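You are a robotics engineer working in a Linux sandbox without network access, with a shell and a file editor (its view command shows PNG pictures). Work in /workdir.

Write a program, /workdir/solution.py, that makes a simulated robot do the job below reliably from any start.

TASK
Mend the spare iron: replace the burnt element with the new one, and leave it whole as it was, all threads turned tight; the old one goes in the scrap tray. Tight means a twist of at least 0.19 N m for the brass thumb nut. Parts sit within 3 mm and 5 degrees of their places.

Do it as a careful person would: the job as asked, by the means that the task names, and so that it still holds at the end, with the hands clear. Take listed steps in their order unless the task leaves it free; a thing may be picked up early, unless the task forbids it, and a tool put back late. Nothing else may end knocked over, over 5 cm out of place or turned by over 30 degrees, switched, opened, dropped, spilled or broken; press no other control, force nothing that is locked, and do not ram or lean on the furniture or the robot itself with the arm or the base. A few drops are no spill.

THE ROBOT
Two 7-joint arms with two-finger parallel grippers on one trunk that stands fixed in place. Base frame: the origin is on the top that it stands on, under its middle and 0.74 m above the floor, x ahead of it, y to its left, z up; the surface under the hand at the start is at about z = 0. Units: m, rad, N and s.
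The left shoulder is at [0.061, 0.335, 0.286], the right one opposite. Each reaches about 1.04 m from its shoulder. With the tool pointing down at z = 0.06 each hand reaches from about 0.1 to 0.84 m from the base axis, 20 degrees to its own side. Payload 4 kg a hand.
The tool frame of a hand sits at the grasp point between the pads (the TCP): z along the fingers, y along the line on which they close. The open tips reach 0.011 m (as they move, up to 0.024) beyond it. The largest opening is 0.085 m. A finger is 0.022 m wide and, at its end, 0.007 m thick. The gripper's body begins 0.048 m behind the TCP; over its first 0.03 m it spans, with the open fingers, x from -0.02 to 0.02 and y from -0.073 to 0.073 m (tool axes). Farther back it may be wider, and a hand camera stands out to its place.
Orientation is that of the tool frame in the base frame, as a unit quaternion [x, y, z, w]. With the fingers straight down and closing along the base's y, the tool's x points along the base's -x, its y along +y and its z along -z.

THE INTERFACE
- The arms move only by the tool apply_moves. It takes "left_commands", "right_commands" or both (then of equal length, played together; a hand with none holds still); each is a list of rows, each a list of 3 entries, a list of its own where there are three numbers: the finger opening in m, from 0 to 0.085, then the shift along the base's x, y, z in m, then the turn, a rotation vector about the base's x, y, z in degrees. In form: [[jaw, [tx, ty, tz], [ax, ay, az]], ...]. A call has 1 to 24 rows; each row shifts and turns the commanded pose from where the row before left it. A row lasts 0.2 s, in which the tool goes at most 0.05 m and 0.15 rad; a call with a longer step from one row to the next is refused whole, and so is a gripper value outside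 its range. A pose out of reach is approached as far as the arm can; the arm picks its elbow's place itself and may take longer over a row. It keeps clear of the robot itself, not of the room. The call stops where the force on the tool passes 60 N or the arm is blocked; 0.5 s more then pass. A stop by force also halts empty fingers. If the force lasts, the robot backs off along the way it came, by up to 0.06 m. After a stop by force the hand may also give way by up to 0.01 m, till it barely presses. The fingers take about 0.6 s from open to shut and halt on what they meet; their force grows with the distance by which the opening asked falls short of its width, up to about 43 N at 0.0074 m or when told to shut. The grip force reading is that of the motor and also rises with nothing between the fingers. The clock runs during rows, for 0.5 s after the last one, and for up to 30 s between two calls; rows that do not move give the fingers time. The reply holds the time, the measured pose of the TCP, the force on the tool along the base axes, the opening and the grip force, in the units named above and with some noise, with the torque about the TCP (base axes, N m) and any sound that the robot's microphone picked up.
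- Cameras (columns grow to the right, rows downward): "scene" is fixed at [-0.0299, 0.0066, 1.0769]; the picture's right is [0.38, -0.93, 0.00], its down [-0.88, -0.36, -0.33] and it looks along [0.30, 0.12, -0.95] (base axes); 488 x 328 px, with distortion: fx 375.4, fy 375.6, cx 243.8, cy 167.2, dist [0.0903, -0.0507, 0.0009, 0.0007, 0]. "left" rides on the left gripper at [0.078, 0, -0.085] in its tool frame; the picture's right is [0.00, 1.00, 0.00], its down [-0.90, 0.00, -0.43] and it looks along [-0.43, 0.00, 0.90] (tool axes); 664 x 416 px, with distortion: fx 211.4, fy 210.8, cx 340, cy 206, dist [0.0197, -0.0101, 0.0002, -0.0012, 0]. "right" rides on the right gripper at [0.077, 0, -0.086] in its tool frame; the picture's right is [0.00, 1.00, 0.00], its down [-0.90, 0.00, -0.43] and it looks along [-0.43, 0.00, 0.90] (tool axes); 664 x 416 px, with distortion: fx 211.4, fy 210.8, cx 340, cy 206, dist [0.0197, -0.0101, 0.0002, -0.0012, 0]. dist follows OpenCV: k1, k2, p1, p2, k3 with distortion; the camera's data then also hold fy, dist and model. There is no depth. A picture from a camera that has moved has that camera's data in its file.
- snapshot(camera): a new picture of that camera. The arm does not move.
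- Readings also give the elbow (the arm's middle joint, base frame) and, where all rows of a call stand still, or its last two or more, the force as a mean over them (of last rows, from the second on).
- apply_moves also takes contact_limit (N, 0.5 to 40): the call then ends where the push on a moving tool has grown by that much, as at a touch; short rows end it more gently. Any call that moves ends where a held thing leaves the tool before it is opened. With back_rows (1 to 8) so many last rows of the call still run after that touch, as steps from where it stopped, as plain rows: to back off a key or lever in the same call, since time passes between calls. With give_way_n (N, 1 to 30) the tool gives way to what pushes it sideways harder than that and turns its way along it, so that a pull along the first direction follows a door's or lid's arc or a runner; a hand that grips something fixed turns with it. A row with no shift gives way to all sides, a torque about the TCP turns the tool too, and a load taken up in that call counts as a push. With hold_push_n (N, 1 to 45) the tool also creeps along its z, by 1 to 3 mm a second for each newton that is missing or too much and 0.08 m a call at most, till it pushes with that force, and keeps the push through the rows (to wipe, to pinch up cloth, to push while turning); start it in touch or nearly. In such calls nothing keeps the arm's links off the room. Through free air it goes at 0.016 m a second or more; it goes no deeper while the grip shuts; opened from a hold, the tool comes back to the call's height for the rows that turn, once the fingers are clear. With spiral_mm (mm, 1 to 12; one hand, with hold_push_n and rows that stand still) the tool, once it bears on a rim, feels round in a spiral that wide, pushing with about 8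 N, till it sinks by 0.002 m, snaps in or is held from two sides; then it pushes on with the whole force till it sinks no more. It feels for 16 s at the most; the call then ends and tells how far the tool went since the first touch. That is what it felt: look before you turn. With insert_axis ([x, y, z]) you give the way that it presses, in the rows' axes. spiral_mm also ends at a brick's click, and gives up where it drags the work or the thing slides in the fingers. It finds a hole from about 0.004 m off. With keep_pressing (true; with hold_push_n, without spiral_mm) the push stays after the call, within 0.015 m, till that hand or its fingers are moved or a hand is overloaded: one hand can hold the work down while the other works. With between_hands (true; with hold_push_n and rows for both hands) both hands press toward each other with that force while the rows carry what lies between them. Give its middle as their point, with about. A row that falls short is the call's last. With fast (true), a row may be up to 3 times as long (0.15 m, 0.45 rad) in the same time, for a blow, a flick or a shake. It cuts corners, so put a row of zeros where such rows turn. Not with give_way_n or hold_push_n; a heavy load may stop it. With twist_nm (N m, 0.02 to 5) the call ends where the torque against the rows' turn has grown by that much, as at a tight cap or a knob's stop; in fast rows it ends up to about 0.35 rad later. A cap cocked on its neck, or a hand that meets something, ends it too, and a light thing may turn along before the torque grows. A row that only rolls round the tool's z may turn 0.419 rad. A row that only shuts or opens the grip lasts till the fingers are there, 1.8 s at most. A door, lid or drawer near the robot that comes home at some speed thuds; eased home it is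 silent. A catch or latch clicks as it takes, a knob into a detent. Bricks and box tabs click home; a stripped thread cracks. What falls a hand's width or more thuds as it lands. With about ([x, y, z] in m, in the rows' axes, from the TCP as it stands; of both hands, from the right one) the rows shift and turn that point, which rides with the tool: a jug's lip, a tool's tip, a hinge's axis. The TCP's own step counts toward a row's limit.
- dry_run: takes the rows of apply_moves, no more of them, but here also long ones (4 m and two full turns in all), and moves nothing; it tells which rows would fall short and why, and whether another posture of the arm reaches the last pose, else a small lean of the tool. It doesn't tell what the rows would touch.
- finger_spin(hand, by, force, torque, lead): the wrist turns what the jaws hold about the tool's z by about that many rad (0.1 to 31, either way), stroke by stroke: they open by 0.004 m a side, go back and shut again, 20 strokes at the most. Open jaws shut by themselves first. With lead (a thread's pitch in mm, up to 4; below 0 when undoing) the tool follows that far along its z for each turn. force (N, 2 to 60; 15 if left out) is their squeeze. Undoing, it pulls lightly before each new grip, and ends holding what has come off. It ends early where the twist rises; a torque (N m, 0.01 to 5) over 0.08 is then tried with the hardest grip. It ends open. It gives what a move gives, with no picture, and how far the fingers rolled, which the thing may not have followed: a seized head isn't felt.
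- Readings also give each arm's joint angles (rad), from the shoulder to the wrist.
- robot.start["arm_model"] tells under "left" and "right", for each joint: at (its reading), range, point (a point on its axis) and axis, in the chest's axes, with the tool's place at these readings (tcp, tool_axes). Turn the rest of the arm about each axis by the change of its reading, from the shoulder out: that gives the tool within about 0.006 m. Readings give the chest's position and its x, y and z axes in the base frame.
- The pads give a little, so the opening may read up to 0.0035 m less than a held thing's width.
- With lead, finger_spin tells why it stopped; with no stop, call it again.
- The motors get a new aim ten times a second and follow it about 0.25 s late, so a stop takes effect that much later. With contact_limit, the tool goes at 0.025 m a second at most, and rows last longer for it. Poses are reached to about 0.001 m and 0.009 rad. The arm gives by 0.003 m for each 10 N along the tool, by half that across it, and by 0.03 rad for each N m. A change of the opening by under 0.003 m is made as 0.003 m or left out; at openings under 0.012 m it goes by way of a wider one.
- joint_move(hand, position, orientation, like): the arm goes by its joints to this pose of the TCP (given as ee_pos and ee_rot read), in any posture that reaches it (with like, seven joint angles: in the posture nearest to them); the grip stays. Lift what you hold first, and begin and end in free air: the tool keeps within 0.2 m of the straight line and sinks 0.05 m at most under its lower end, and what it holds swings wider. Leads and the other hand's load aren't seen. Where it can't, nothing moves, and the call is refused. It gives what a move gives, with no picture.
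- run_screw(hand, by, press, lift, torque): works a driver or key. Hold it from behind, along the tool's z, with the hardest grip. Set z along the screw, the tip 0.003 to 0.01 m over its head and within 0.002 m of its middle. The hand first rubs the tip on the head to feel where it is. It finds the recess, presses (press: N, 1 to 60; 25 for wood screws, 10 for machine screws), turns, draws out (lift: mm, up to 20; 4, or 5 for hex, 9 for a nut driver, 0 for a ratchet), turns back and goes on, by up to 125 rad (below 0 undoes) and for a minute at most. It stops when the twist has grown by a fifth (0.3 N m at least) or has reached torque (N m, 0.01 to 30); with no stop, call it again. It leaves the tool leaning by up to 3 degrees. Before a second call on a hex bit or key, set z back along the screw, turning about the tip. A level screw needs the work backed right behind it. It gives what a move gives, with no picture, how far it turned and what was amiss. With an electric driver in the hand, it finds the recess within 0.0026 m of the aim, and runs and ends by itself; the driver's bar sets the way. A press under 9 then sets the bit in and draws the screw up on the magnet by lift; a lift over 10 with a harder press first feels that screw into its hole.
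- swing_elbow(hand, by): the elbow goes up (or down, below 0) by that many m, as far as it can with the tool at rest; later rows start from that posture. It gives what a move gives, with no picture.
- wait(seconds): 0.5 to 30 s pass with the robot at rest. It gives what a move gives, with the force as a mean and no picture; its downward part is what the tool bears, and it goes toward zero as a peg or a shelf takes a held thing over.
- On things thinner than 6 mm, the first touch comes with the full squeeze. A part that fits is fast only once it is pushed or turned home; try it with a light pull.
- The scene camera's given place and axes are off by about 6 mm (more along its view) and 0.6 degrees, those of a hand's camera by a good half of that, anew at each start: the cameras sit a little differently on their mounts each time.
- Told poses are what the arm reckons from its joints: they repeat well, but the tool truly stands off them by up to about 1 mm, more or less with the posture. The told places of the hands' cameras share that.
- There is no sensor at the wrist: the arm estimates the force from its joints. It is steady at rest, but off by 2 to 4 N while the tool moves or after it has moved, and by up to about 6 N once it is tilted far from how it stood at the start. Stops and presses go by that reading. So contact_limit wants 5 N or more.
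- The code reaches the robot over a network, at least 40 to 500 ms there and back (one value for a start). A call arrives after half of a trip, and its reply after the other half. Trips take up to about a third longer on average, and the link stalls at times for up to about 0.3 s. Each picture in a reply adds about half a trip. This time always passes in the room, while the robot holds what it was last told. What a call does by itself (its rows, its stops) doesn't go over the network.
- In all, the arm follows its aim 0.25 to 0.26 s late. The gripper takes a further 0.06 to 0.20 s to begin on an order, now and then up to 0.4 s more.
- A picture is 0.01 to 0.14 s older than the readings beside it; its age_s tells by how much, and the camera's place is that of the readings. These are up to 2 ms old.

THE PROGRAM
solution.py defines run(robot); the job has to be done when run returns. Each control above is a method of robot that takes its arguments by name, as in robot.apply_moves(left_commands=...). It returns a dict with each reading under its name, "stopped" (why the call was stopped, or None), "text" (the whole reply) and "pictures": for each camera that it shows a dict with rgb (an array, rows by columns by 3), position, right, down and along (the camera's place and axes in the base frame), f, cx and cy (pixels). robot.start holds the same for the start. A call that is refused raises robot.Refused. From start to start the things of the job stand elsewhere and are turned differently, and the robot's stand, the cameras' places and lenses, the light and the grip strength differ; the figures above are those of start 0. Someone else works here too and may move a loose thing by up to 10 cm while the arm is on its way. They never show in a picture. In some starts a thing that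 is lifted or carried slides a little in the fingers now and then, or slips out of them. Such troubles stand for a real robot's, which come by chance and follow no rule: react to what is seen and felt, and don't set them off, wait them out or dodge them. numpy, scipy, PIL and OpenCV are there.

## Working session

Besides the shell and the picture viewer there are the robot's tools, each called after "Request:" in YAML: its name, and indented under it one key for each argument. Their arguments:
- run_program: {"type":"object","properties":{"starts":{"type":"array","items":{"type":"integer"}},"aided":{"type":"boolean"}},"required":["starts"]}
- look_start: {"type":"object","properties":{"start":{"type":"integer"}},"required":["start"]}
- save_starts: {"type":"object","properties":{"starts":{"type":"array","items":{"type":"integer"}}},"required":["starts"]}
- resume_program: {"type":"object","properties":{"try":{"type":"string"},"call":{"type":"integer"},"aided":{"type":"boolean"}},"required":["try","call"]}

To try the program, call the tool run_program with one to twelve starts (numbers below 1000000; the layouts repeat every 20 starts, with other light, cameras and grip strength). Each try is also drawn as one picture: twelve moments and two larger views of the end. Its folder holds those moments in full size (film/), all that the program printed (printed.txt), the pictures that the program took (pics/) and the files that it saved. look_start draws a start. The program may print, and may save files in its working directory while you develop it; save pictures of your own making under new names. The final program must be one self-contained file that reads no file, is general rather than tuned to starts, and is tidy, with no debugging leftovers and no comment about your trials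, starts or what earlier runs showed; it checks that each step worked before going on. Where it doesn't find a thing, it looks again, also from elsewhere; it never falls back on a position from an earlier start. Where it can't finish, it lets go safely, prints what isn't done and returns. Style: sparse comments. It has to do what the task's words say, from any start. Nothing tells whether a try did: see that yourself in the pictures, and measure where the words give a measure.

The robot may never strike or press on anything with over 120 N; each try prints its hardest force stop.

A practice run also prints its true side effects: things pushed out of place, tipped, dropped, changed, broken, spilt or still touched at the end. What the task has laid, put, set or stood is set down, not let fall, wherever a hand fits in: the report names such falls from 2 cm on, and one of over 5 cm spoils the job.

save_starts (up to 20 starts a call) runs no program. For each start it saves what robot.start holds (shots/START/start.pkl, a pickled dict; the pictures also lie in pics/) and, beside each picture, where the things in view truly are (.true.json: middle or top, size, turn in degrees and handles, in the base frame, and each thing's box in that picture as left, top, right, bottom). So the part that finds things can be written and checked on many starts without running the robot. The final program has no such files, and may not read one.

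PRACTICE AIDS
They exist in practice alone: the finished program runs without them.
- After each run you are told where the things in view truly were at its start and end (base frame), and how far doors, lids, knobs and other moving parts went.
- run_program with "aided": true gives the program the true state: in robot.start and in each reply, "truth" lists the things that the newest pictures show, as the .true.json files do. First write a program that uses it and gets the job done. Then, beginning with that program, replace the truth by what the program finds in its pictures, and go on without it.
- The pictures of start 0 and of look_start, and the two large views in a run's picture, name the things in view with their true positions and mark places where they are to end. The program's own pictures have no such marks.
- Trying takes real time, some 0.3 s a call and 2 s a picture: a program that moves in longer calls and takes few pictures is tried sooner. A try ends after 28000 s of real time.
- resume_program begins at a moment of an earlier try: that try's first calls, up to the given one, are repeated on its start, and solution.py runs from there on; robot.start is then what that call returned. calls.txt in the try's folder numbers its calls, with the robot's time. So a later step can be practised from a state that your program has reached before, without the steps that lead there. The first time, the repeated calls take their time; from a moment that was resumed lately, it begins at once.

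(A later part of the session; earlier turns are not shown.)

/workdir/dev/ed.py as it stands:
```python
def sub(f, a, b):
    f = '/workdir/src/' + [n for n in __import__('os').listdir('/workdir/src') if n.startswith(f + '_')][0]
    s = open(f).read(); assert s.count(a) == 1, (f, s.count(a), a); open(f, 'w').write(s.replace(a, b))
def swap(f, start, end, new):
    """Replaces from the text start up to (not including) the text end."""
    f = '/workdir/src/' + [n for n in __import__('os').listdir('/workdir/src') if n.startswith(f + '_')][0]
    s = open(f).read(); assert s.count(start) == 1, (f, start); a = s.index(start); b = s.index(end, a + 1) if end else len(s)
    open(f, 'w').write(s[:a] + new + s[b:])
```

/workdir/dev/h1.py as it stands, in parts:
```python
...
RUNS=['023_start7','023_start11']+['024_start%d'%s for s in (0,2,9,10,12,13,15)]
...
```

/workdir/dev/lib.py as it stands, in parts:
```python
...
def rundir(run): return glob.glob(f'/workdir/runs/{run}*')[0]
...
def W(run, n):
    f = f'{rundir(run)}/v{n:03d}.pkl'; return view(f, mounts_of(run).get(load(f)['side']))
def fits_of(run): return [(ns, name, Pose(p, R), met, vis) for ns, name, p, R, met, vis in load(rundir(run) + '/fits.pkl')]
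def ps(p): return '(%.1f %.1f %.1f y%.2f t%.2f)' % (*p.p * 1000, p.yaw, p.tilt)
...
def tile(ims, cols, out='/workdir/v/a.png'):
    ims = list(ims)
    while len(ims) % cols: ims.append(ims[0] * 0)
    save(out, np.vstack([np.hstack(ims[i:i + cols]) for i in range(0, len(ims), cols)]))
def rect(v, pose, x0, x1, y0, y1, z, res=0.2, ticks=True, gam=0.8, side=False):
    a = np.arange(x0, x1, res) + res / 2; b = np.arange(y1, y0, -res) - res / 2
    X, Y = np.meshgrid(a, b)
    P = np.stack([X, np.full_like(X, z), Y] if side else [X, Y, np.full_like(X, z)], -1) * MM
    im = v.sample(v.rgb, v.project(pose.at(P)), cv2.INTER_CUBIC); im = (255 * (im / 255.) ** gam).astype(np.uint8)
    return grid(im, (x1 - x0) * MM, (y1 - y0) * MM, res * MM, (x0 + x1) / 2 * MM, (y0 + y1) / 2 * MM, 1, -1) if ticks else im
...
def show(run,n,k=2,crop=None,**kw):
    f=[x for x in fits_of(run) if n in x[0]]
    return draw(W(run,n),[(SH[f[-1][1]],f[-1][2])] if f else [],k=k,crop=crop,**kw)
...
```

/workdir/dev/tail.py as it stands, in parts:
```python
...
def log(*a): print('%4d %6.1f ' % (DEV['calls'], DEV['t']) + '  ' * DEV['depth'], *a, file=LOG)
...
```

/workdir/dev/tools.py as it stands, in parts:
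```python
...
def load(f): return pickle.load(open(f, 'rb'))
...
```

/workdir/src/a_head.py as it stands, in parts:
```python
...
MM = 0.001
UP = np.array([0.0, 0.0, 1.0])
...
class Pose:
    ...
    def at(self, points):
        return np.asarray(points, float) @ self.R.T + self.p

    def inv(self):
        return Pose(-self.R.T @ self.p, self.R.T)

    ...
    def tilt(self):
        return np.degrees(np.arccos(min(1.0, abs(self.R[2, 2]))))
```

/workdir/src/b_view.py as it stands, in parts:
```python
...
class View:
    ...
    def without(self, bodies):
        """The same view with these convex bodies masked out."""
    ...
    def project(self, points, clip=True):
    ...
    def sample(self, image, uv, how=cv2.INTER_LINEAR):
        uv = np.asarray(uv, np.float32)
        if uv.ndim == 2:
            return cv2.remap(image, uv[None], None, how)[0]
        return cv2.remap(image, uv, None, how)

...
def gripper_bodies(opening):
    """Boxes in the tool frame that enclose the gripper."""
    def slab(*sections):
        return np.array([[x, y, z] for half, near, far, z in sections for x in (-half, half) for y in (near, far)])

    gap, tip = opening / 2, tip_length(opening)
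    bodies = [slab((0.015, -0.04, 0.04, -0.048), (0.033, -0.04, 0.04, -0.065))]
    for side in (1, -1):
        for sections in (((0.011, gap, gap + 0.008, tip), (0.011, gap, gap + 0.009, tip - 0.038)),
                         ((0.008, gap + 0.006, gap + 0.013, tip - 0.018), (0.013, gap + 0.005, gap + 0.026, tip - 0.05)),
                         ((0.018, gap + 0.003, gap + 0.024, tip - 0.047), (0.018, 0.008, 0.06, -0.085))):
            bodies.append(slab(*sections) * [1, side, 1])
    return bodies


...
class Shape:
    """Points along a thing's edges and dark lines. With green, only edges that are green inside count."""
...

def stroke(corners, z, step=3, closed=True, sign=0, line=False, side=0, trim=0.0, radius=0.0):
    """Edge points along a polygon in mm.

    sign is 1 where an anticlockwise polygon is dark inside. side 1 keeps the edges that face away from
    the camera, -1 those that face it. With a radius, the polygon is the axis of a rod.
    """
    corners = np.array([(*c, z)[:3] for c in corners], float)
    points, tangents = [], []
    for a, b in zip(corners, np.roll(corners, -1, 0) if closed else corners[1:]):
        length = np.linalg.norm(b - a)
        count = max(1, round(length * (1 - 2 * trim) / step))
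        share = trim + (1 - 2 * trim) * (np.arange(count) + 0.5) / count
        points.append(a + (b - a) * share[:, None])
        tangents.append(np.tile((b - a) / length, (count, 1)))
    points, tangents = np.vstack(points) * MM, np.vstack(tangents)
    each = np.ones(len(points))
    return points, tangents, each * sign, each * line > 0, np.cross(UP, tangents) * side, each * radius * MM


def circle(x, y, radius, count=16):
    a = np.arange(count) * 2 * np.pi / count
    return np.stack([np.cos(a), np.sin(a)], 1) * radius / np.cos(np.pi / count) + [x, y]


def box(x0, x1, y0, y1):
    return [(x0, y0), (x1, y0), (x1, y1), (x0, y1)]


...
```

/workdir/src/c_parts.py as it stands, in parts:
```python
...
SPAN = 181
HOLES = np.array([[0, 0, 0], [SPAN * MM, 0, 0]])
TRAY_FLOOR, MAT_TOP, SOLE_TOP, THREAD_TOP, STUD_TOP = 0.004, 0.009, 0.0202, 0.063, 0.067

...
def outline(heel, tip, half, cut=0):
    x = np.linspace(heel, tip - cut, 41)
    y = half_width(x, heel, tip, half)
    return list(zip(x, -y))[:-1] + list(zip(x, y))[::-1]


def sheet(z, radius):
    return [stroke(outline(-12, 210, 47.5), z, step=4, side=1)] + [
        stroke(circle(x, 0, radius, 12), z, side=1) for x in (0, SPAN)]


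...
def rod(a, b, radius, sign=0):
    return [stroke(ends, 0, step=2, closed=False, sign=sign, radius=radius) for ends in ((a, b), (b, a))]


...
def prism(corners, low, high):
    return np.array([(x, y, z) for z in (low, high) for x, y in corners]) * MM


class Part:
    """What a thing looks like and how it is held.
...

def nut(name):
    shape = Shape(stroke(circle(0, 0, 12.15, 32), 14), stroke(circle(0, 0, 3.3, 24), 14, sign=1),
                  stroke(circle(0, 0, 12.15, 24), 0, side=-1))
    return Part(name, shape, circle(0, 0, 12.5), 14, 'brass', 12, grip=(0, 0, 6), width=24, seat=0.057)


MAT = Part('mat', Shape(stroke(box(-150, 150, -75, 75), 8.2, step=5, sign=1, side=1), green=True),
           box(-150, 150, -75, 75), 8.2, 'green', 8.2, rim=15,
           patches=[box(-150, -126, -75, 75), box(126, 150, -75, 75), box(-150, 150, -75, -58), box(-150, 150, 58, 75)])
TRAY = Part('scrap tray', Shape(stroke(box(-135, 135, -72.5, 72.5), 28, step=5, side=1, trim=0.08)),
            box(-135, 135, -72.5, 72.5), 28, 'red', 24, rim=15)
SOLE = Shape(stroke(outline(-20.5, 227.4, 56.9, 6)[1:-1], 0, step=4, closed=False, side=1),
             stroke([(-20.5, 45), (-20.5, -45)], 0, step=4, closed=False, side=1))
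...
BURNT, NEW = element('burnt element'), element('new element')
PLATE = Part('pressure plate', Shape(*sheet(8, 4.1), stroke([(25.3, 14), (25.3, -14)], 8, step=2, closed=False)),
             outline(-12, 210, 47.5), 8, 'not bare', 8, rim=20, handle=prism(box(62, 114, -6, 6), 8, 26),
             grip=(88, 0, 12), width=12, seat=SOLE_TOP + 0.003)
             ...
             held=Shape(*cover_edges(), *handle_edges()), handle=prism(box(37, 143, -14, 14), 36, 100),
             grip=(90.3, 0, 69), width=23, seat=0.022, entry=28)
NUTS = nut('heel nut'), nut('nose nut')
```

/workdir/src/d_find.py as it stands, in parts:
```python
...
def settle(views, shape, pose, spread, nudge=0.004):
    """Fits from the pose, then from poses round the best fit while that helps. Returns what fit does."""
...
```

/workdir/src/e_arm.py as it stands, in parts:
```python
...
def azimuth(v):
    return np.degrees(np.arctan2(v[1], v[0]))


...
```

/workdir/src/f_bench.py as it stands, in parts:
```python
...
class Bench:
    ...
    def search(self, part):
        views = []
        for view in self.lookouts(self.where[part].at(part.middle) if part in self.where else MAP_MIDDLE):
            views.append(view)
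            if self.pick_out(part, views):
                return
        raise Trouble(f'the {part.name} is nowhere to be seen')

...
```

```bash
cd /workdir && cat > dev/n1.py <<'E'
exec(open('/workdir/dev/lib.py').read())
import re
def nut_trace(run,step,name):
    L=open(rundir(run)+'/log.txt').read(); seg=L.split('===== %d '%step)[1].split('=====')[0]; out=[]
    for l in seg.split('\n'):
        m=re.search(r'settle \[v(\d+).*?\] '+name+r' \((\S+) (\S+) (\S+)',l)
        if m:
            d=load(rundir(run)+'/v%03d.pkl'%int(m[1])); p=np.array([float(m[2]),float(m[3])])/1e3
            t=min((t for t in d['truth'] if 'nut' in t['name']),key=lambda t:np.hypot(*(t['centre'][:2]-p)))
            out.append('%.0f/%.0f(%s)'%(t['centre'][2]*1e3,t['yaw'],m[4])+('t%d'%t['tilt'] if t['tilt'] else ''))
        if 'spin -90' in l: out.append('HARD')
        if 'finger_spin' in l: out.append('FS'+l.split('rolled:')[1].split('|')[0])
    return ' '.join(out)
if __name__=='__main__':
  for run in sys.argv[1:]:
    for step,name in ((1,'heel nut'),(2,'nose nut'),(9,'heel nut'),(10,'nose nut')):
        try: print(run,step,nut_trace(run,step,name))
        except IndexError: pass
E
python dev/n1.py 024_start10 024_start0 024_start15 024_start2| cut -c1-420; grep -l "0.995" runs/024*/log.txt
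```

```text
024_start10 1 64/-90(58.4) 64/-90(59.0) 64/-179(59.2) 65/91(60.1) 66/2(60.5) 67/-86(61.3) 67/-172(61.8) 68/99(62.3) 69/10(63.4) 70/-80(64.1) 112/-170(105.7) 56/104(50.4) 16/104(9.4)
024_start10 2 64/-90(57.7) 64/-90(57.8) 64/179(58.2) 65/88(59.1) 66/-3(59.8) 67/-93(60.6) 67/176(61.1) 68/86(62.2) 69/-4(63.0) 70/-94(63.7) 70/177(63.6) 112/87(105.9) 55/15(49.6) 16/15(9.5)
024_start10 9 16/104(9.5) 16/104(9.8) 56/105(50.4)t1 98/-169(94.4) 74/-169(69.0)t1 70/-169(64.3) 69/-79(63.5) 69/-79(64.1) 68/10(63.6) 67/101(62.9) 67/-169(62.0) 66/-79(61.0) 65/12(60.5) 64/102(60.1) 64/-168(59.4) 64/173(59.3) HARD FS 0.017 
024_start10 10 16/15(9.7) 16/15(10.2) 56/15(50.1) 103/87(97.3) 70/87(63.4) 70/87(63.6) 69/177(63.4) 69/177(63.6) 68/-93(63.1) 67/-3(62.4) 67/87(61.9) 66/177(60.9) 65/-93(60.3) 64/-3(59.5) 64/88(59.0) 64/70(58.5) 64/68(58.4) HARD FS 0.017 
024_start0 1 64/-90(56.5) 64/-90(56.9) 64/-178(58.1) 65/95(58.8) 66/6(59.3) 67/-85(60.1) 67/-175(61.1) 68/96(62.0) 69/5(62.6) 70/-85(63.3) 113/-175(106.5) 55/-16(48.7) 16/-16(9.1)
024_start0 2 64/-90(56.5) 64/-90(57.8) 64/179(58.1) 65/88(58.5) 66/-3(59.6) 67/-94(60.1) 67/175(61.0) 68/85(62.1) 69/-5(62.5) 70/-95(62.7) 113/175(107.3) 54/-16(49.7) 16/-16(8.9)
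024_start0 9 16/-16(9.1) 16/-16(9.5) 56/-16(49.1) 104/-174(97.6) 74/-174(67.7)t1 70/-174(63.4) 69/-84(62.4) 69/-84(62.7) 68/7(62.4) 67/97(61.7) 67/-173(61.1) 66/-83(60.4) 65/7(59.9) 64/97(59.4) 64/-171(58.4) 64/174(58.2) HARD FS 0.0 
024_start0 10 16/-16(8.8) 16/-16(9.2) 56/-16(49.2) 105/175(98.2) 74/175(67.2) 70/175(62.2) 69/-94(61.7) 69/-94(62.5) 68/-4(63.0) 67/86(62.4) 67/177(62.2) 66/-93(61.9) 65/-3(60.7) 64/87(59.8) 64/178(59.3) 64/163(59.0) HARD FS 0.035 
024_start15 1 64/-90(57.1) 64/-90(58.0) 64/-179(58.9) 65/92(59.5) 66/9(60.3) 67/-80(61.0) 67/-169(61.7) 68/100(62.2) 69/10(63.2) 70/-80(63.8) 113/-169(106.4) 55/105(48.2) 16/105(9.1)
024_start15 2 64/-90(56.8) 64/-90(57.3) 64/179(58.3) 65/89(58.8) 66/-3(59.7) 67/-94(60.5) 67/176(61.1) 68/86(61.6) 69/-4(62.5) 70/-94(63.5) 113/177(105.7)t1 55/104(49.0) 16/104(9.3)
024_start15 9 16/105(9.2) 16/105(9.8) 56/105(49.3) 103/-169(97.2) 70/-169(63.7) 70/-169(63.6) 69/-79(63.7) 69/-77(63.1) 68/12(62.5) 67/101(62.0) 67/-168(61.2) 66/-78(60.6) 65/12(59.6) 64/101(58.7) 64/-168(58.0) 64/175(57.8) HARD FS 0.0 
024_start15 10 16/104(9.4) 16/104(9.7) 56/104(50.3) 104/177(97.5) 70/177(63.4) 70/177(63.5) 69/-93(63.5) 69/-93(62.7) 68/-3(62.2) 67/87(61.3) 67/177(60.7) 66/-93(60.3) 65/-3(59.4) 64/88(58.2) 64/178(57.5) 64/161(57.3) HARD FS 0.017 
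024_start2 1 64/-90(56.1) 64/-90(57.5) 64/179(58.3) 65/87(58.8) 66/-5(59.9) 67/-95(60.3) 67/175(61.2) 68/85(62.0) 69/-5(62.7) 70/-95(63.3) 112/175(105.7) 56/104(48.7) 16/104(9.1)
024_start2 2 64/-90(56.2) 64/-90(57.1) 64/-179(57.9) 65/91(58.4) 66/-1(59.0) 67/-94(60.1) 67/168(60.9) 68/77(61.7) 69/-13(62.5) 70/-103(63.4) 112/167(107.0) 54/105(48.5) 16/105(9.1)
024_start2 9 16/104(9.0) 16/104(9.4) 56/104(48.9) 104/175(96.7)t1 70/175(63.1) 70/175(63.2) 69/-95(62.4) 69/-95(62.3) 68/-4(62.1) 67/86(61.7) 67/176(61.2) 66/-94(60.6) 65/-4(59.4) 64/86(58.4) 64/176(57.9) 64/161(57.4) 64/161(57.5) HARD FS 0.035 
024_start2 10 16/105(8.8) 16/105(9.3) 56/105(49.5) 104/167(97.4) 70/167(63.2) 70/167(63.3) 69/-103(62.6) 69/-103(63.0) 68/-13(63.2) 67/78(62.3) 67/168(61.8) 66/-102(61.0) 65/-12(59.9) 64/78(59.3) 64/168(59.1) HARD FS 0.017 
runs/024_start9/log.txt
```

```bash
cd /workdir && grep "  T brass" runs/024_start14/log.txt | tail -2; python - <<'E'
exec(open('/workdir/dev/lib.py').read())
print([t for t in W('024_start14',52).truth if 'nut' in t['name']])
tile([show('024_start14',n,2,(170,60,510,360),gam=0.8) for n in (47,48,51)]+[show('024_start12',127,2,(100,60,440,360),gam=0.8)],2)
E
grep -B8 "left the tool" runs/023_start7/log.txt | cut -c1-150
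```

```text
 245  483.9     T brass thumb nut [0.33, -0.105, 0.016] -105.0 0
 245  483.9     T brass thumb nut [0.256, -0.094, 0.022] 98.0 90
[{'name': 'brass thumb nut', 'centre': [0.33, -0.105, 0.016], 'size': [0.025, 0.025, 0.014], 'yaw': -105.0, 'tilt': 0, 'foot_top_z': [0.009, 0.023]}, {'name': 'brass thumb nut', 'centre': [0.256, -0.094, 0.022], 'size': [0.025, 0.025, 0.014], 'yaw': 98.0, 'tilt': 90, 'foot_top_z': [0.006, 0.037]}]
 305  574.9    look 81 left (375.6 -99.9 36.1 y-89.92 t0.32) w 0.0341 F [-0.8 -0.5 -1. ]
 305  574.9    settle [v81] pressure plate (374.9 -11.8 0.1 y-89.81 t0.01) d [-0.1  0.  -0.1] [0.01 0.   0.01] met 0.95 vis 0.77
 306  576.5  lift left
 307  578.0    feel left (375.2 -99.9 51.2 y-89.84 t0.06) 20 -> 0.0000
 309  579.6    look 82 left (374.9 -100.0 76.3 y-89.84 t0.32) w 0.0128 F [ 0.  -0.6 -4.1]
 309  579.6    settle [v82] pressure plate (374.0 -12.4 40.0 y-89.73 t0.33) d [ 0.4 -0.4 -0.3] [ 0.   -0.08  0.1 ] met 0.99 vis 0.64
 309  579.6  sight_iron left
 309  579.6    route left 0.121 ((0, 1), 0) of 1 rows 9 maxx 0.375
 310  581.4    !! apply_moves {} stopped in row 5 (left hand): the held thing left the tool; the commanded pose is now the measured one
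```

View /workdir/v/a.png

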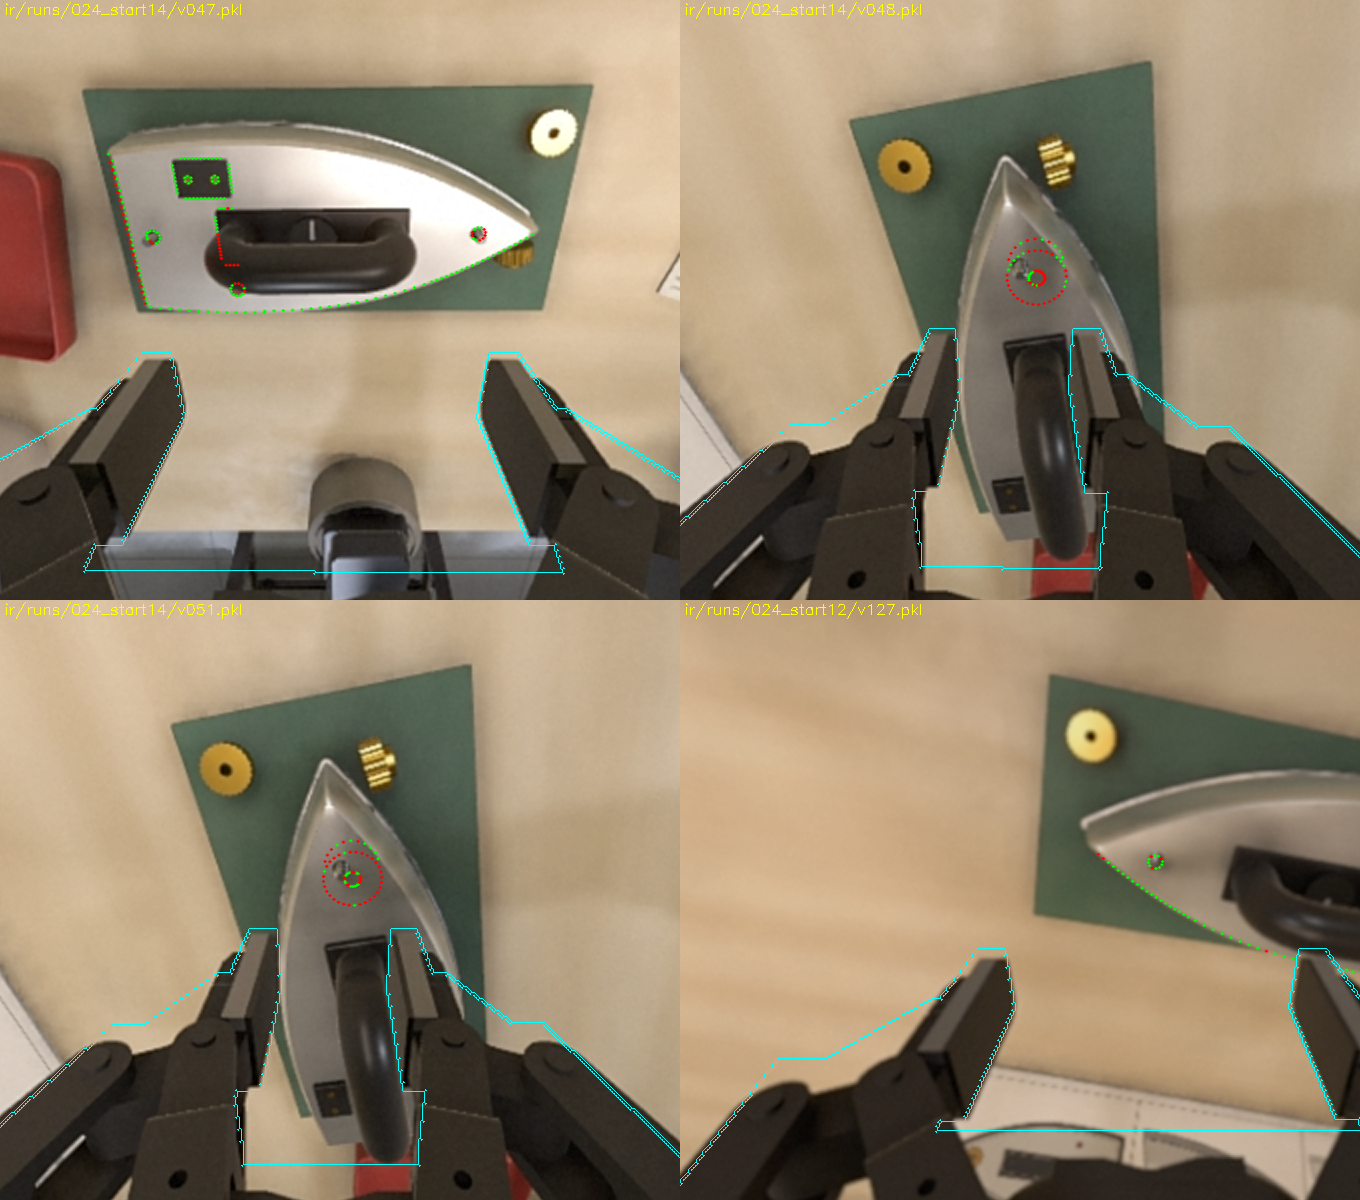

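```bash
cd /workdir && python - <<'E'
exec(open('/workdir/dev/lib.py').read())
ims=[]
for n in (48,49,51):
    v=W('024_start14',n); ims.append(rect(v,Pose([.256,-.094,0],yaw=8),-20,20,-20,20,21.5,0.1))
# held nut seen from the side
for run,n in (('024_start14',46),('024_start10',86),('024_start0',89)):
    v=W(run,n); f=[x for x in fits_of(run) if n in x[0]][-1]; print(f[1],ps(f[2]))
    c=v.camera.p-f[2].p; P=Pose(f[2].p,yaw=azimuth(c)+90); ims.append(rect(v,P,-20,20,-16,24,0,0.1,side=True))
tile(ims,3)
E
```

```text
nose nut (282.3 -58.0 105.3 y-105.21 t0.12)
heel nut (329.8 -152.6 50.4 y180.00 t0.21)
heel nut (331.7 -55.6 49.1 y-179.89 t0.14)
```

View /workdir/v/a.png

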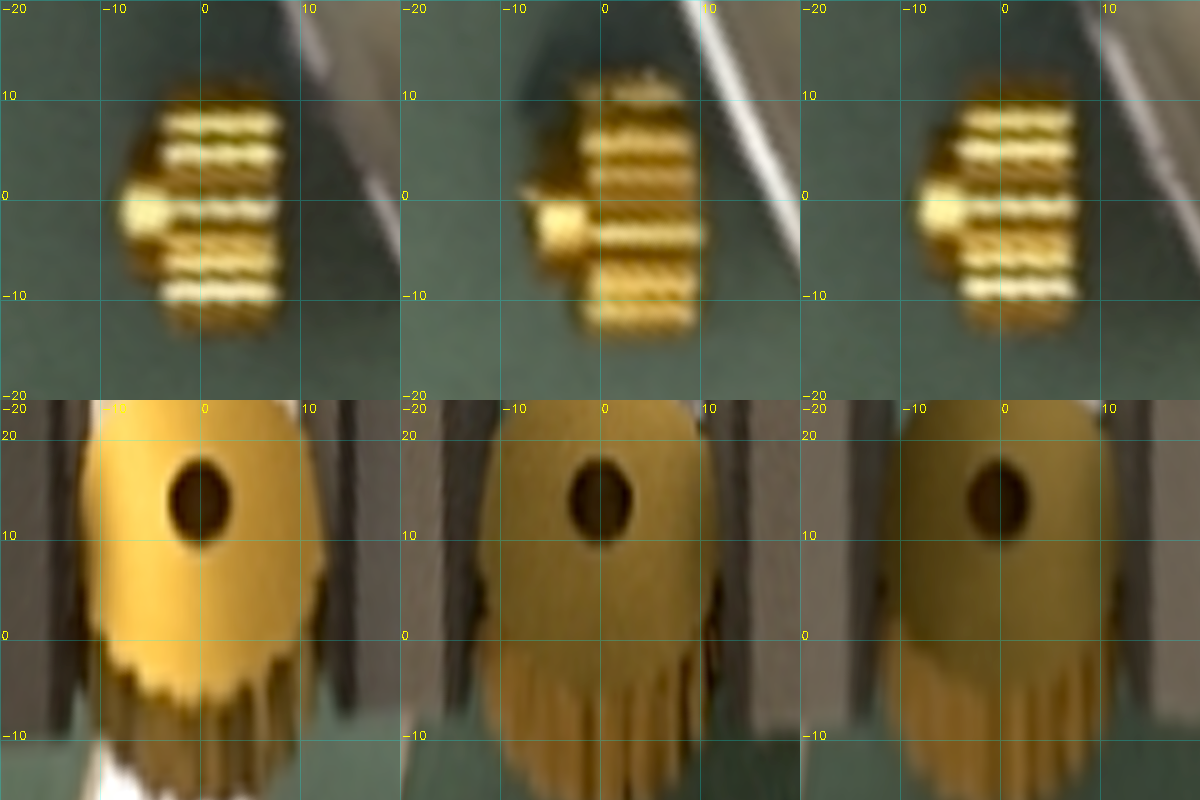

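```bash
cd /workdir && cp -r src dev/src_024 && python - <<'E'
exec(open('/workdir/dev/lib.py').read())
v=W('024_start13',68); f=[x for x in fits_of('024_start13') if 68 in x[0]][-1]
v2=W('024_start13',66); f2=[x for x in fits_of('024_start13') if 66 in x[0]][-1]
ims=[rect(v,f[2],15,125,-25,25,8,0.1,gam=0.6),rect(v,f[2],15,125,-25,25,26,0.1,gam=0.6),rect(v2,f2[2],15,125,-25,25,26,0.1,gam=0.6)]
tile([cv2.resize(i,None,fx=.8,fy=.8,interpolation=cv2.INTER_AREA) for i in ims],1)
# where does the gripper body really begin between the fingers?
for run,n in (('024_start12',74),('024_start13',73),('024_start0',72),('024_start9',71),('024_start10',72)):
    v=W(run,n); print(run,[ (x,int(v.sample(v.rgb,v.project(v.tool.at([[x*MM,0,-0.048]])))[0].mean())) for x in range(16,2,-1)])
E
```

```text
024_start12 [(16, 75), (15, 74), (14, 73), (13, 74), (12, 74), (11, 74), (10, 73), (9, 78), (8, 108), (7, 153), (6, 164), (5, 96), (4, 19), (3, 6)]
024_start13 [(16, 73), (15, 73), (14, 73), (13, 74), (12, 74), (11, 71), (10, 112), (9, 181), (8, 187), (7, 126), (6, 10), (5, 9), (4, 7), (3, 11)]
024_start0 [(16, 92), (15, 91), (14, 94), (13, 91), (12, 90), (11, 90), (10, 86), (9, 146), (8, 176), (7, 178), (6, 63), (5, 7), (4, 10), (3, 12)]
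024_start9 [(16, 88), (15, 88), (14, 91), (13, 91), (12, 89), (11, 89), (10, 83), (9, 118), (8, 216), (7, 219), (6, 220), (5, 216), (4, 94), (3, 7)]
024_start10 [(16, 106), (15, 221), (14, 228), (13, 229), (12, 229), (11, 230), (10, 232), (9, 233), (8, 232), (7, 234), (6, 232), (5, 233), (4, 123), (3, 12)]
```

View /workdir/v/a.png

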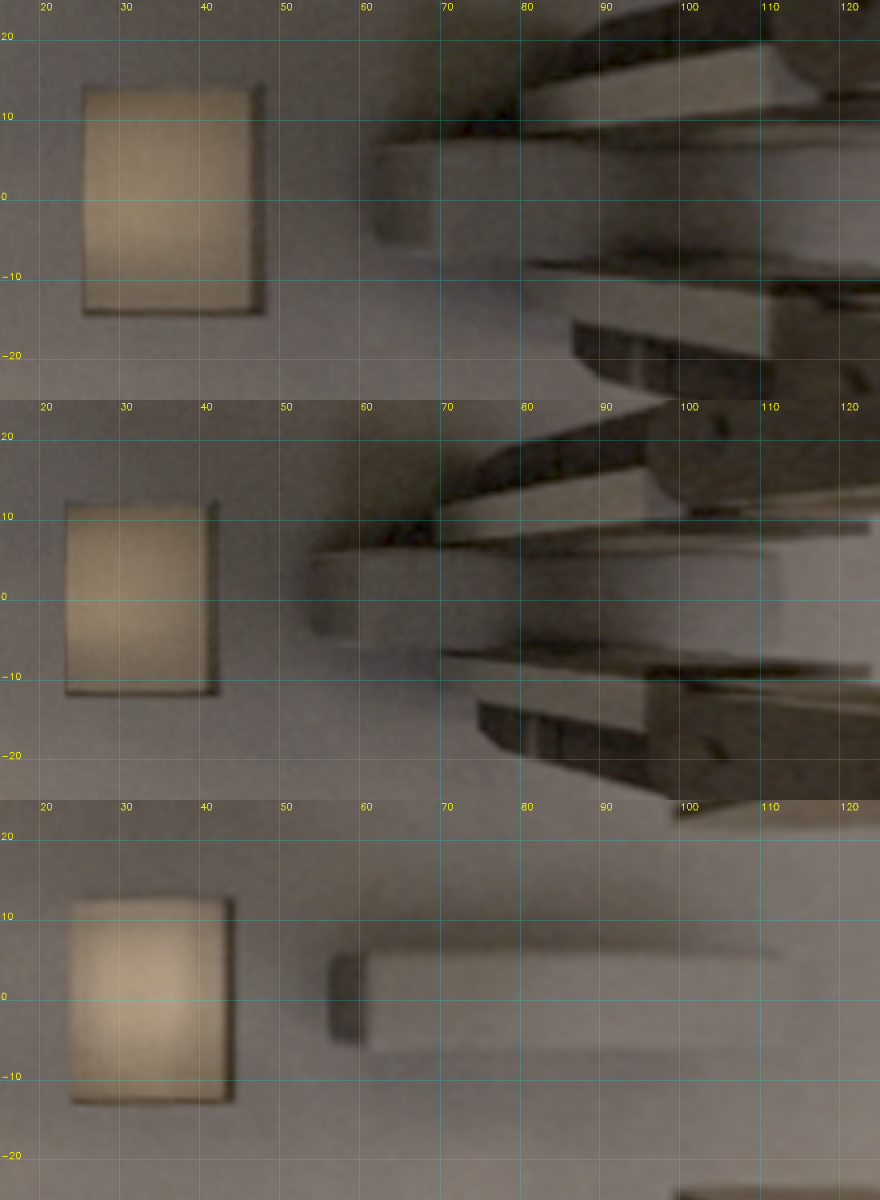

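```bash
cd /workdir && python - <<'E'
import sys; sys.path.insert(0,'dev')
from ed import *
sub('a', """        return np.degrees(np.arccos(min(1.0, abs(self.R[2, 2]))))""", """        return np.degrees(np.arccos(np.clip(self.R[2, 2], -1, 1)))""")
sub('b', "slab((0.015, -0.04, 0.04, -0.048), (0.033, -0.04, 0.04, -0.065))", "slab((0.008, -0.04, 0.04, -0.048), (0.033, -0.04, 0.04, -0.068))")
sub('b', "def stroke(corners, z, step=3, closed=True, sign=0, line=False, side=0, trim=0.0, radius=0.0):", "def stroke(corners, z, step=3, closed=True, sign=0, line=False, side=0, up=0, trim=0.0, radius=0.0):")
sub('b', """the camera, -1 those that face it. With a radius, the polygon is the axis of a rod.""", """the camera, -1 those that face it; up 1 keeps them when seen from above, -1 from below.
    With a radius, the polygon is the axis of a rod.""")
sub('b', "np.cross(UP, tangents) * side, each", "np.cross(UP, tangents) * side + UP * up, each")
swap('c', "def nut(name):", "MAT = Part(", '''def nut(name):
    """A knurled head on a narrow collar."""
    rim, hole = circle(0, 0, 12.15, 32), circle(0, 0, 3.3, 20)
    shape = Shape(stroke(rim, 14, up=1), stroke(hole, 14, sign=1, up=1), *rod((0, 0, 4), (0, 0, 14), 12.15),
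                  stroke(rim, 4, up=-1), stroke(hole, 0, sign=-1, up=-1), stroke(circle(0, 0, 7), 0, side=-1, up=-1.3),
                  *(stroke(circle(0, 0, 12.15, 20), z, side=-1) for z in (4, 14)))
    return Part(name, shape, circle(0, 0, 12.5), 14, 'brass', 12, grip=(0, 0, 4.5), width=24, seat=0.057)


''')
swap('c', "SOLE = Shape(", "BLOCK = ", '''SOLE = Shape(stroke(outline(-21.1, 226.8, 56.9, 6)[1:-1], 0, step=4, closed=False, side=1),
             stroke([(-21.1, 45), (-21.1, -45)], 0, step=4, closed=False, side=1))
SOLE_BODIES = [prism(outline(-21.1, 226.8, 56.9), -11, 0), *(prism(circle(x, 0, 4), 0, 47) for x in (0, SPAN))]
MAT_RIM = [prism(box(*ends), 5, 9) for ends in ((-152, 152, 73, 77), (-152, 152, -77, -73), (148, 152, -77, 77), (-152, -148, -77, 77))]
WINDOW = box(25.3, 48.3, -14, 14)
COVER_BAR = prism(box(40, 140, -13, 13), 65, 98)
''')
sub('c', "Shape(*sheet(8, 4.1), stroke([(25.3, 14), (25.3, -14)], 8, step=2, closed=False)),", "Shape(*sheet(8, 4.1), stroke(WINDOW, 8, step=2, side=-1), stroke(WINDOW, 0, step=4, side=1)),")
sub('c', "seat=0.022, entry=28)", "seat=0.022, entry=25)")
sub('c', "TRAY_FLOOR, MAT_TOP, SOLE_TOP, THREAD_TOP, STUD_TOP = 0.004, 0.009, 0.0202, 0.063, 0.067", "TRAY_FLOOR, MAT_TOP, SOLE_TOP, SHANK_TOP, THREAD_TOP, STUD_TOP = 0.004, 0.009, 0.0202, 0.053, 0.063, 0.067")
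E
cat > dev/h3.py <<'E'
exec(open('/workdir/dev/h1.py').read().split("if __name__")[0])
import time
# held-plate fits: the hold (hand frame) should hardly change between looks
for run in RUNS:
    F=fits_of(run); S=load(rundir(run)+'/state7.pkl'); mat=Pose(S['where']['mat'][0],np.array(S['where']['mat'][1]))
    L=open(rundir(run)+'/log.txt').read().split('===== 7')[1].split('=====')[0]
    ns=[int(x) for x in re.findall(r'look (\d+) .* w 0.01[23]',L)]; hold=None; print(run)
    for ns_,name,pose,met,vis in F:
        if name=='pressure plate' and ns_[0] in ns[:7]:
            v=W(run,ns_[0]); old=v.tool.inv()@pose
            if hold is None: hold=old
            r=settle([v.without(mat.at(b) for b in MAT_RIM)],PLATE.shape,v.tool@hold,(3,2,2,.1,3,1),.003); hold=v.tool.inv()@r[0]
            f=lambda h:'heel %s nose %s'%tuple(np.round(h.at(HOLES)*1e3,1))
            print('  ',ns_[0],'old',f(old),'%.2f'%met,'| new',f(hold),'%.2f %.2f'%r[1:])
E
python dev/h3.py
```

```text
023_start7
   82 old heel [87.6 -0.4 36.3] nose [-93.4  -0.1  36. ] 0.99 | new heel [87.5 -0.4 36.2] nose [-93.5  -0.2  35.9] 0.92 0.59
   88 old heel [88.6 -0.7 35.8] nose [-92.4   0.   36.5] 0.97 | new heel [88.6 -0.7 35.8] nose [-92.4  -0.   36.4] 0.91 0.59
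   91 old heel [87.8 -1.1 35.7] nose [-93.2  -0.4  36.4] 0.86 | new heel [87.8 -1.1 35.8] nose [-93.2  -0.4  36.3] 0.77 0.51
   92 old heel [88.4 -0.6 35.7] nose [-92.6  -0.4  36.3] 0.75 | new heel [88.4 -1.3 35.8] nose [-92.6  -0.5  36.2] 0.78 0.40
   93 old heel [88.9 -2.1 32.7] nose [-92.1  -0.6  36.2] 0.69 | new heel [88.9 -1.1 32.9] nose [-92.1  -0.3  36.1] 0.73 0.45
023_start11
   85 old heel [88.   0.9 35.8] nose [-93.    2.   36.6] 0.90 | new heel [87.9  0.9 35.7] nose [-93.    1.9  36.2] 0.80 0.53
   88 old heel [87.9  1.  35.7] nose [-93.1   1.8  36.5] 0.92 | new heel [87.8  0.8 35.3] nose [-93.2   1.7  36.2] 0.88 0.45
   89 old heel [88.3  0.8 34.6] nose [-92.7   1.6  36.5] 0.68 | new heel [88.3  0.8 34.8] nose [-92.7   1.6  36.2] 0.79 0.39
   90 old heel [88.2  0.7 35.9] nose [-92.8   1.7  36.6] 0.96 | new heel [88.1  0.8 35.7] nose [-92.9   1.6  36.2] 0.87 0.53
024_start0
   67 old heel [87.8  0.8 35.4] nose [-93.2   1.1  35.9] 0.97 | new heel [87.7  0.8 35.2] nose [-93.3   0.9  35.6] 0.93 0.55
   70 old heel [87.6  0.4 35.9] nose [-93.4   0.8  36.2] 0.90 | new heel [87.6  0.4 35.9] nose [-93.4   0.7  36.1] 0.84 0.51
   71 old heel [87.4  0.9 35.6] nose [-93.6   1.   35.8] 0.87 | new heel [87.4  0.5 35.5] nose [-93.6   0.9  35.6] 0.82 0.38
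   72 old heel [87.8  0.6 34.9] nose [-93.1   1.3  37.1] 0.71 | new heel [88.   0.7 35.5] nose [-93.    0.8  35.6] 0.82 0.46
024_start2
   68 old heel [88.3  0.3 36.5] nose [-92.7   0.3  36.9] 0.97 | new heel [88.2  0.3 36.6] nose [-92.8   0.2  36.1] 0.96 0.53
   71 old heel [88.3 -0.3 36.6] nose [-92.7  -0.2  36.3] 0.87 | new heel [88.2 -0.4 36.6] nose [-92.8  -0.2  35.8] 0.80 0.36
   72 old heel [88.  -0.  36.2] nose [-93.    0.4  36.4] 0.78 | new heel [87.9 -0.1 36.6] nose [-93.1   0.2  35.7] 0.85 0.36
   73 old heel [88.   0.5 35.8] nose [-93.    0.7  36.6] 0.87 | new heel [88.   0.4 35.6] nose [-93.    0.8  36.4] 0.77 0.50
024_start9
   66 old heel [88.4 -0.1 35.7] nose [-92.6  -0.5  36.8] 0.87 | new heel [88.4 -0.1 35.6] nose [-92.6  -0.5  36.5] 0.84 0.59
   69 old heel [88.1  0.5 35.8] nose [-92.9  -0.2  36.7] 0.84 | new heel [88.   0.4 35.9] nose [-93.   -0.2  36.6] 0.81 0.48
   70 old heel [88.2  0.1 35.1] nose [-92.8   0.   36.2] 0.83 | new heel [88.2 -0.1 34.9] nose [-92.8  -0.1  36. ] 0.82 0.40
   71 old heel [88.6 -0.1 35.5] nose [-92.4  -0.1  36.4] 0.83 | new heel [88.6 -0.1 35.4] nose [-92.4  -0.2  36.1] 0.75 0.50
   72 old heel [88.5 -0.  35.2] nose [-92.5   0.1  35.8] 0.92 | new heel [88.5 -0.1 35.1] nose [-92.5   0.1  35.6] 0.88 0.58
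024_start10
   67 old heel [88.2  0.5 35.7] nose [-92.8   1.1  36. ] 0.97 | new heel [88.2  0.5 35.6] nose [-92.8   1.1  36. ] 0.91 0.59
   70 old heel [87.4  0.8 40.4] nose [-93.6   0.9  37.6] 0.91 | new heel [87.4  0.8 40.4] nose [-93.6   0.9  37.6] 0.86 0.47
   71 old heel [88.2  0.7 40.5] nose [-92.7   0.8  37.8] 0.88 | new heel [88.3  0.6 40.8] nose [-92.7   0.8  37.8] 0.85 0.40
   72 old heel [87.9  0.1 40.3] nose [-93.1   0.7  37.8] 0.88 | new heel [87.9  0.2 40.1] nose [-93.1   0.7  37.8] 0.82 0.49
024_start12
   69 old heel [88.1  1.  34.7] nose [-92.9   0.5  36.6] 0.97 | new heel [88.   1.  34.9] nose [-93.    0.4  35.6] 0.94 0.55
   72 old heel [87.2  1.1 35.3] nose [-93.8   0.4  36.3] 0.78 | new heel [87.2  0.7 35.7] nose [-93.8   0.9  35.8] 0.81 0.42
   73 old heel [87.3  0.8 35. ] nose [-93.7   1.7  34.4] 0.72 | new heel [87.3  0.6 35. ] nose [-93.7   0.4  35.6] 0.73 0.36
   74 old heel [87.7  0.6 33.7] nose [-93.3  -1.   32.1] 0.72 | new heel [87.8  1.  34.3] nose [-93.2   0.3  35.5] 0.76 0.48
   75 old heel [85.9  1.8 44.8] nose [-94.1   0.7  25.8] 0.95 | new heel [85.9  1.8 44.7] nose [-94.2   0.7  26. ] 0.88 0.50
024_start13
   68 old heel [87.4  0.6 35.6] nose [-93.6   0.7  36.4] 0.90 | new heel [87.4  0.6 35.6] nose [-93.6   0.7  36.1] 0.90 0.59
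   71 old heel [87.3  0.5 35.4] nose [-93.7   0.6  36.3] 0.89 | new heel [87.3  0.4 35.5] nose [-93.7   0.6  36.1] 0.84 0.50
   72 old heel [87.3  0.7 35. ] nose [-93.7   1.3  35.7] 0.83 | new heel [87.3  0.4 35.5] nose [-93.7   1.   35.6] 0.80 0.38
   73 old heel [87.6  0.3 34.8] nose [-93.4   0.7  35.9] 0.93 | new heel [87.6  0.3 34.8] nose [-93.4   0.6  35.8] 0.85 0.47
   74 old heel [87.5  0.5 34.6] nose [-93.5   0.8  36.4] 0.97 | new heel [87.5  0.5 34.6] nose [-93.5   0.8  36.2] 0.92 0.60
024_start15
   66 old heel [87.8  1.7 35.7] nose [-93.2   1.5  35.7] 0.97 | new heel [87.8  1.7 35.7] nose [-93.2   1.5  35.5] 0.93 0.57
   69 old heel [87.6  1.7 35.7] nose [-93.4   1.6  35.7] 0.86 | new heel [87.6  1.7 35.8] nose [-93.4   1.7  35.6] 0.80 0.51
   70 old heel [87.9  1.2 36. ] nose [-93.1   1.3  35.9] 0.85 | new heel [87.9  0.8 36.4] nose [-93.1   1.2  35.8] 0.82 0.39
   71 old heel [87.3  2.4 34. ] nose [-93.7   0.7  36.9] 0.69 | new heel [87.7  1.5 35.9] nose [-93.3   1.6  35.5] 0.76 0.47
```

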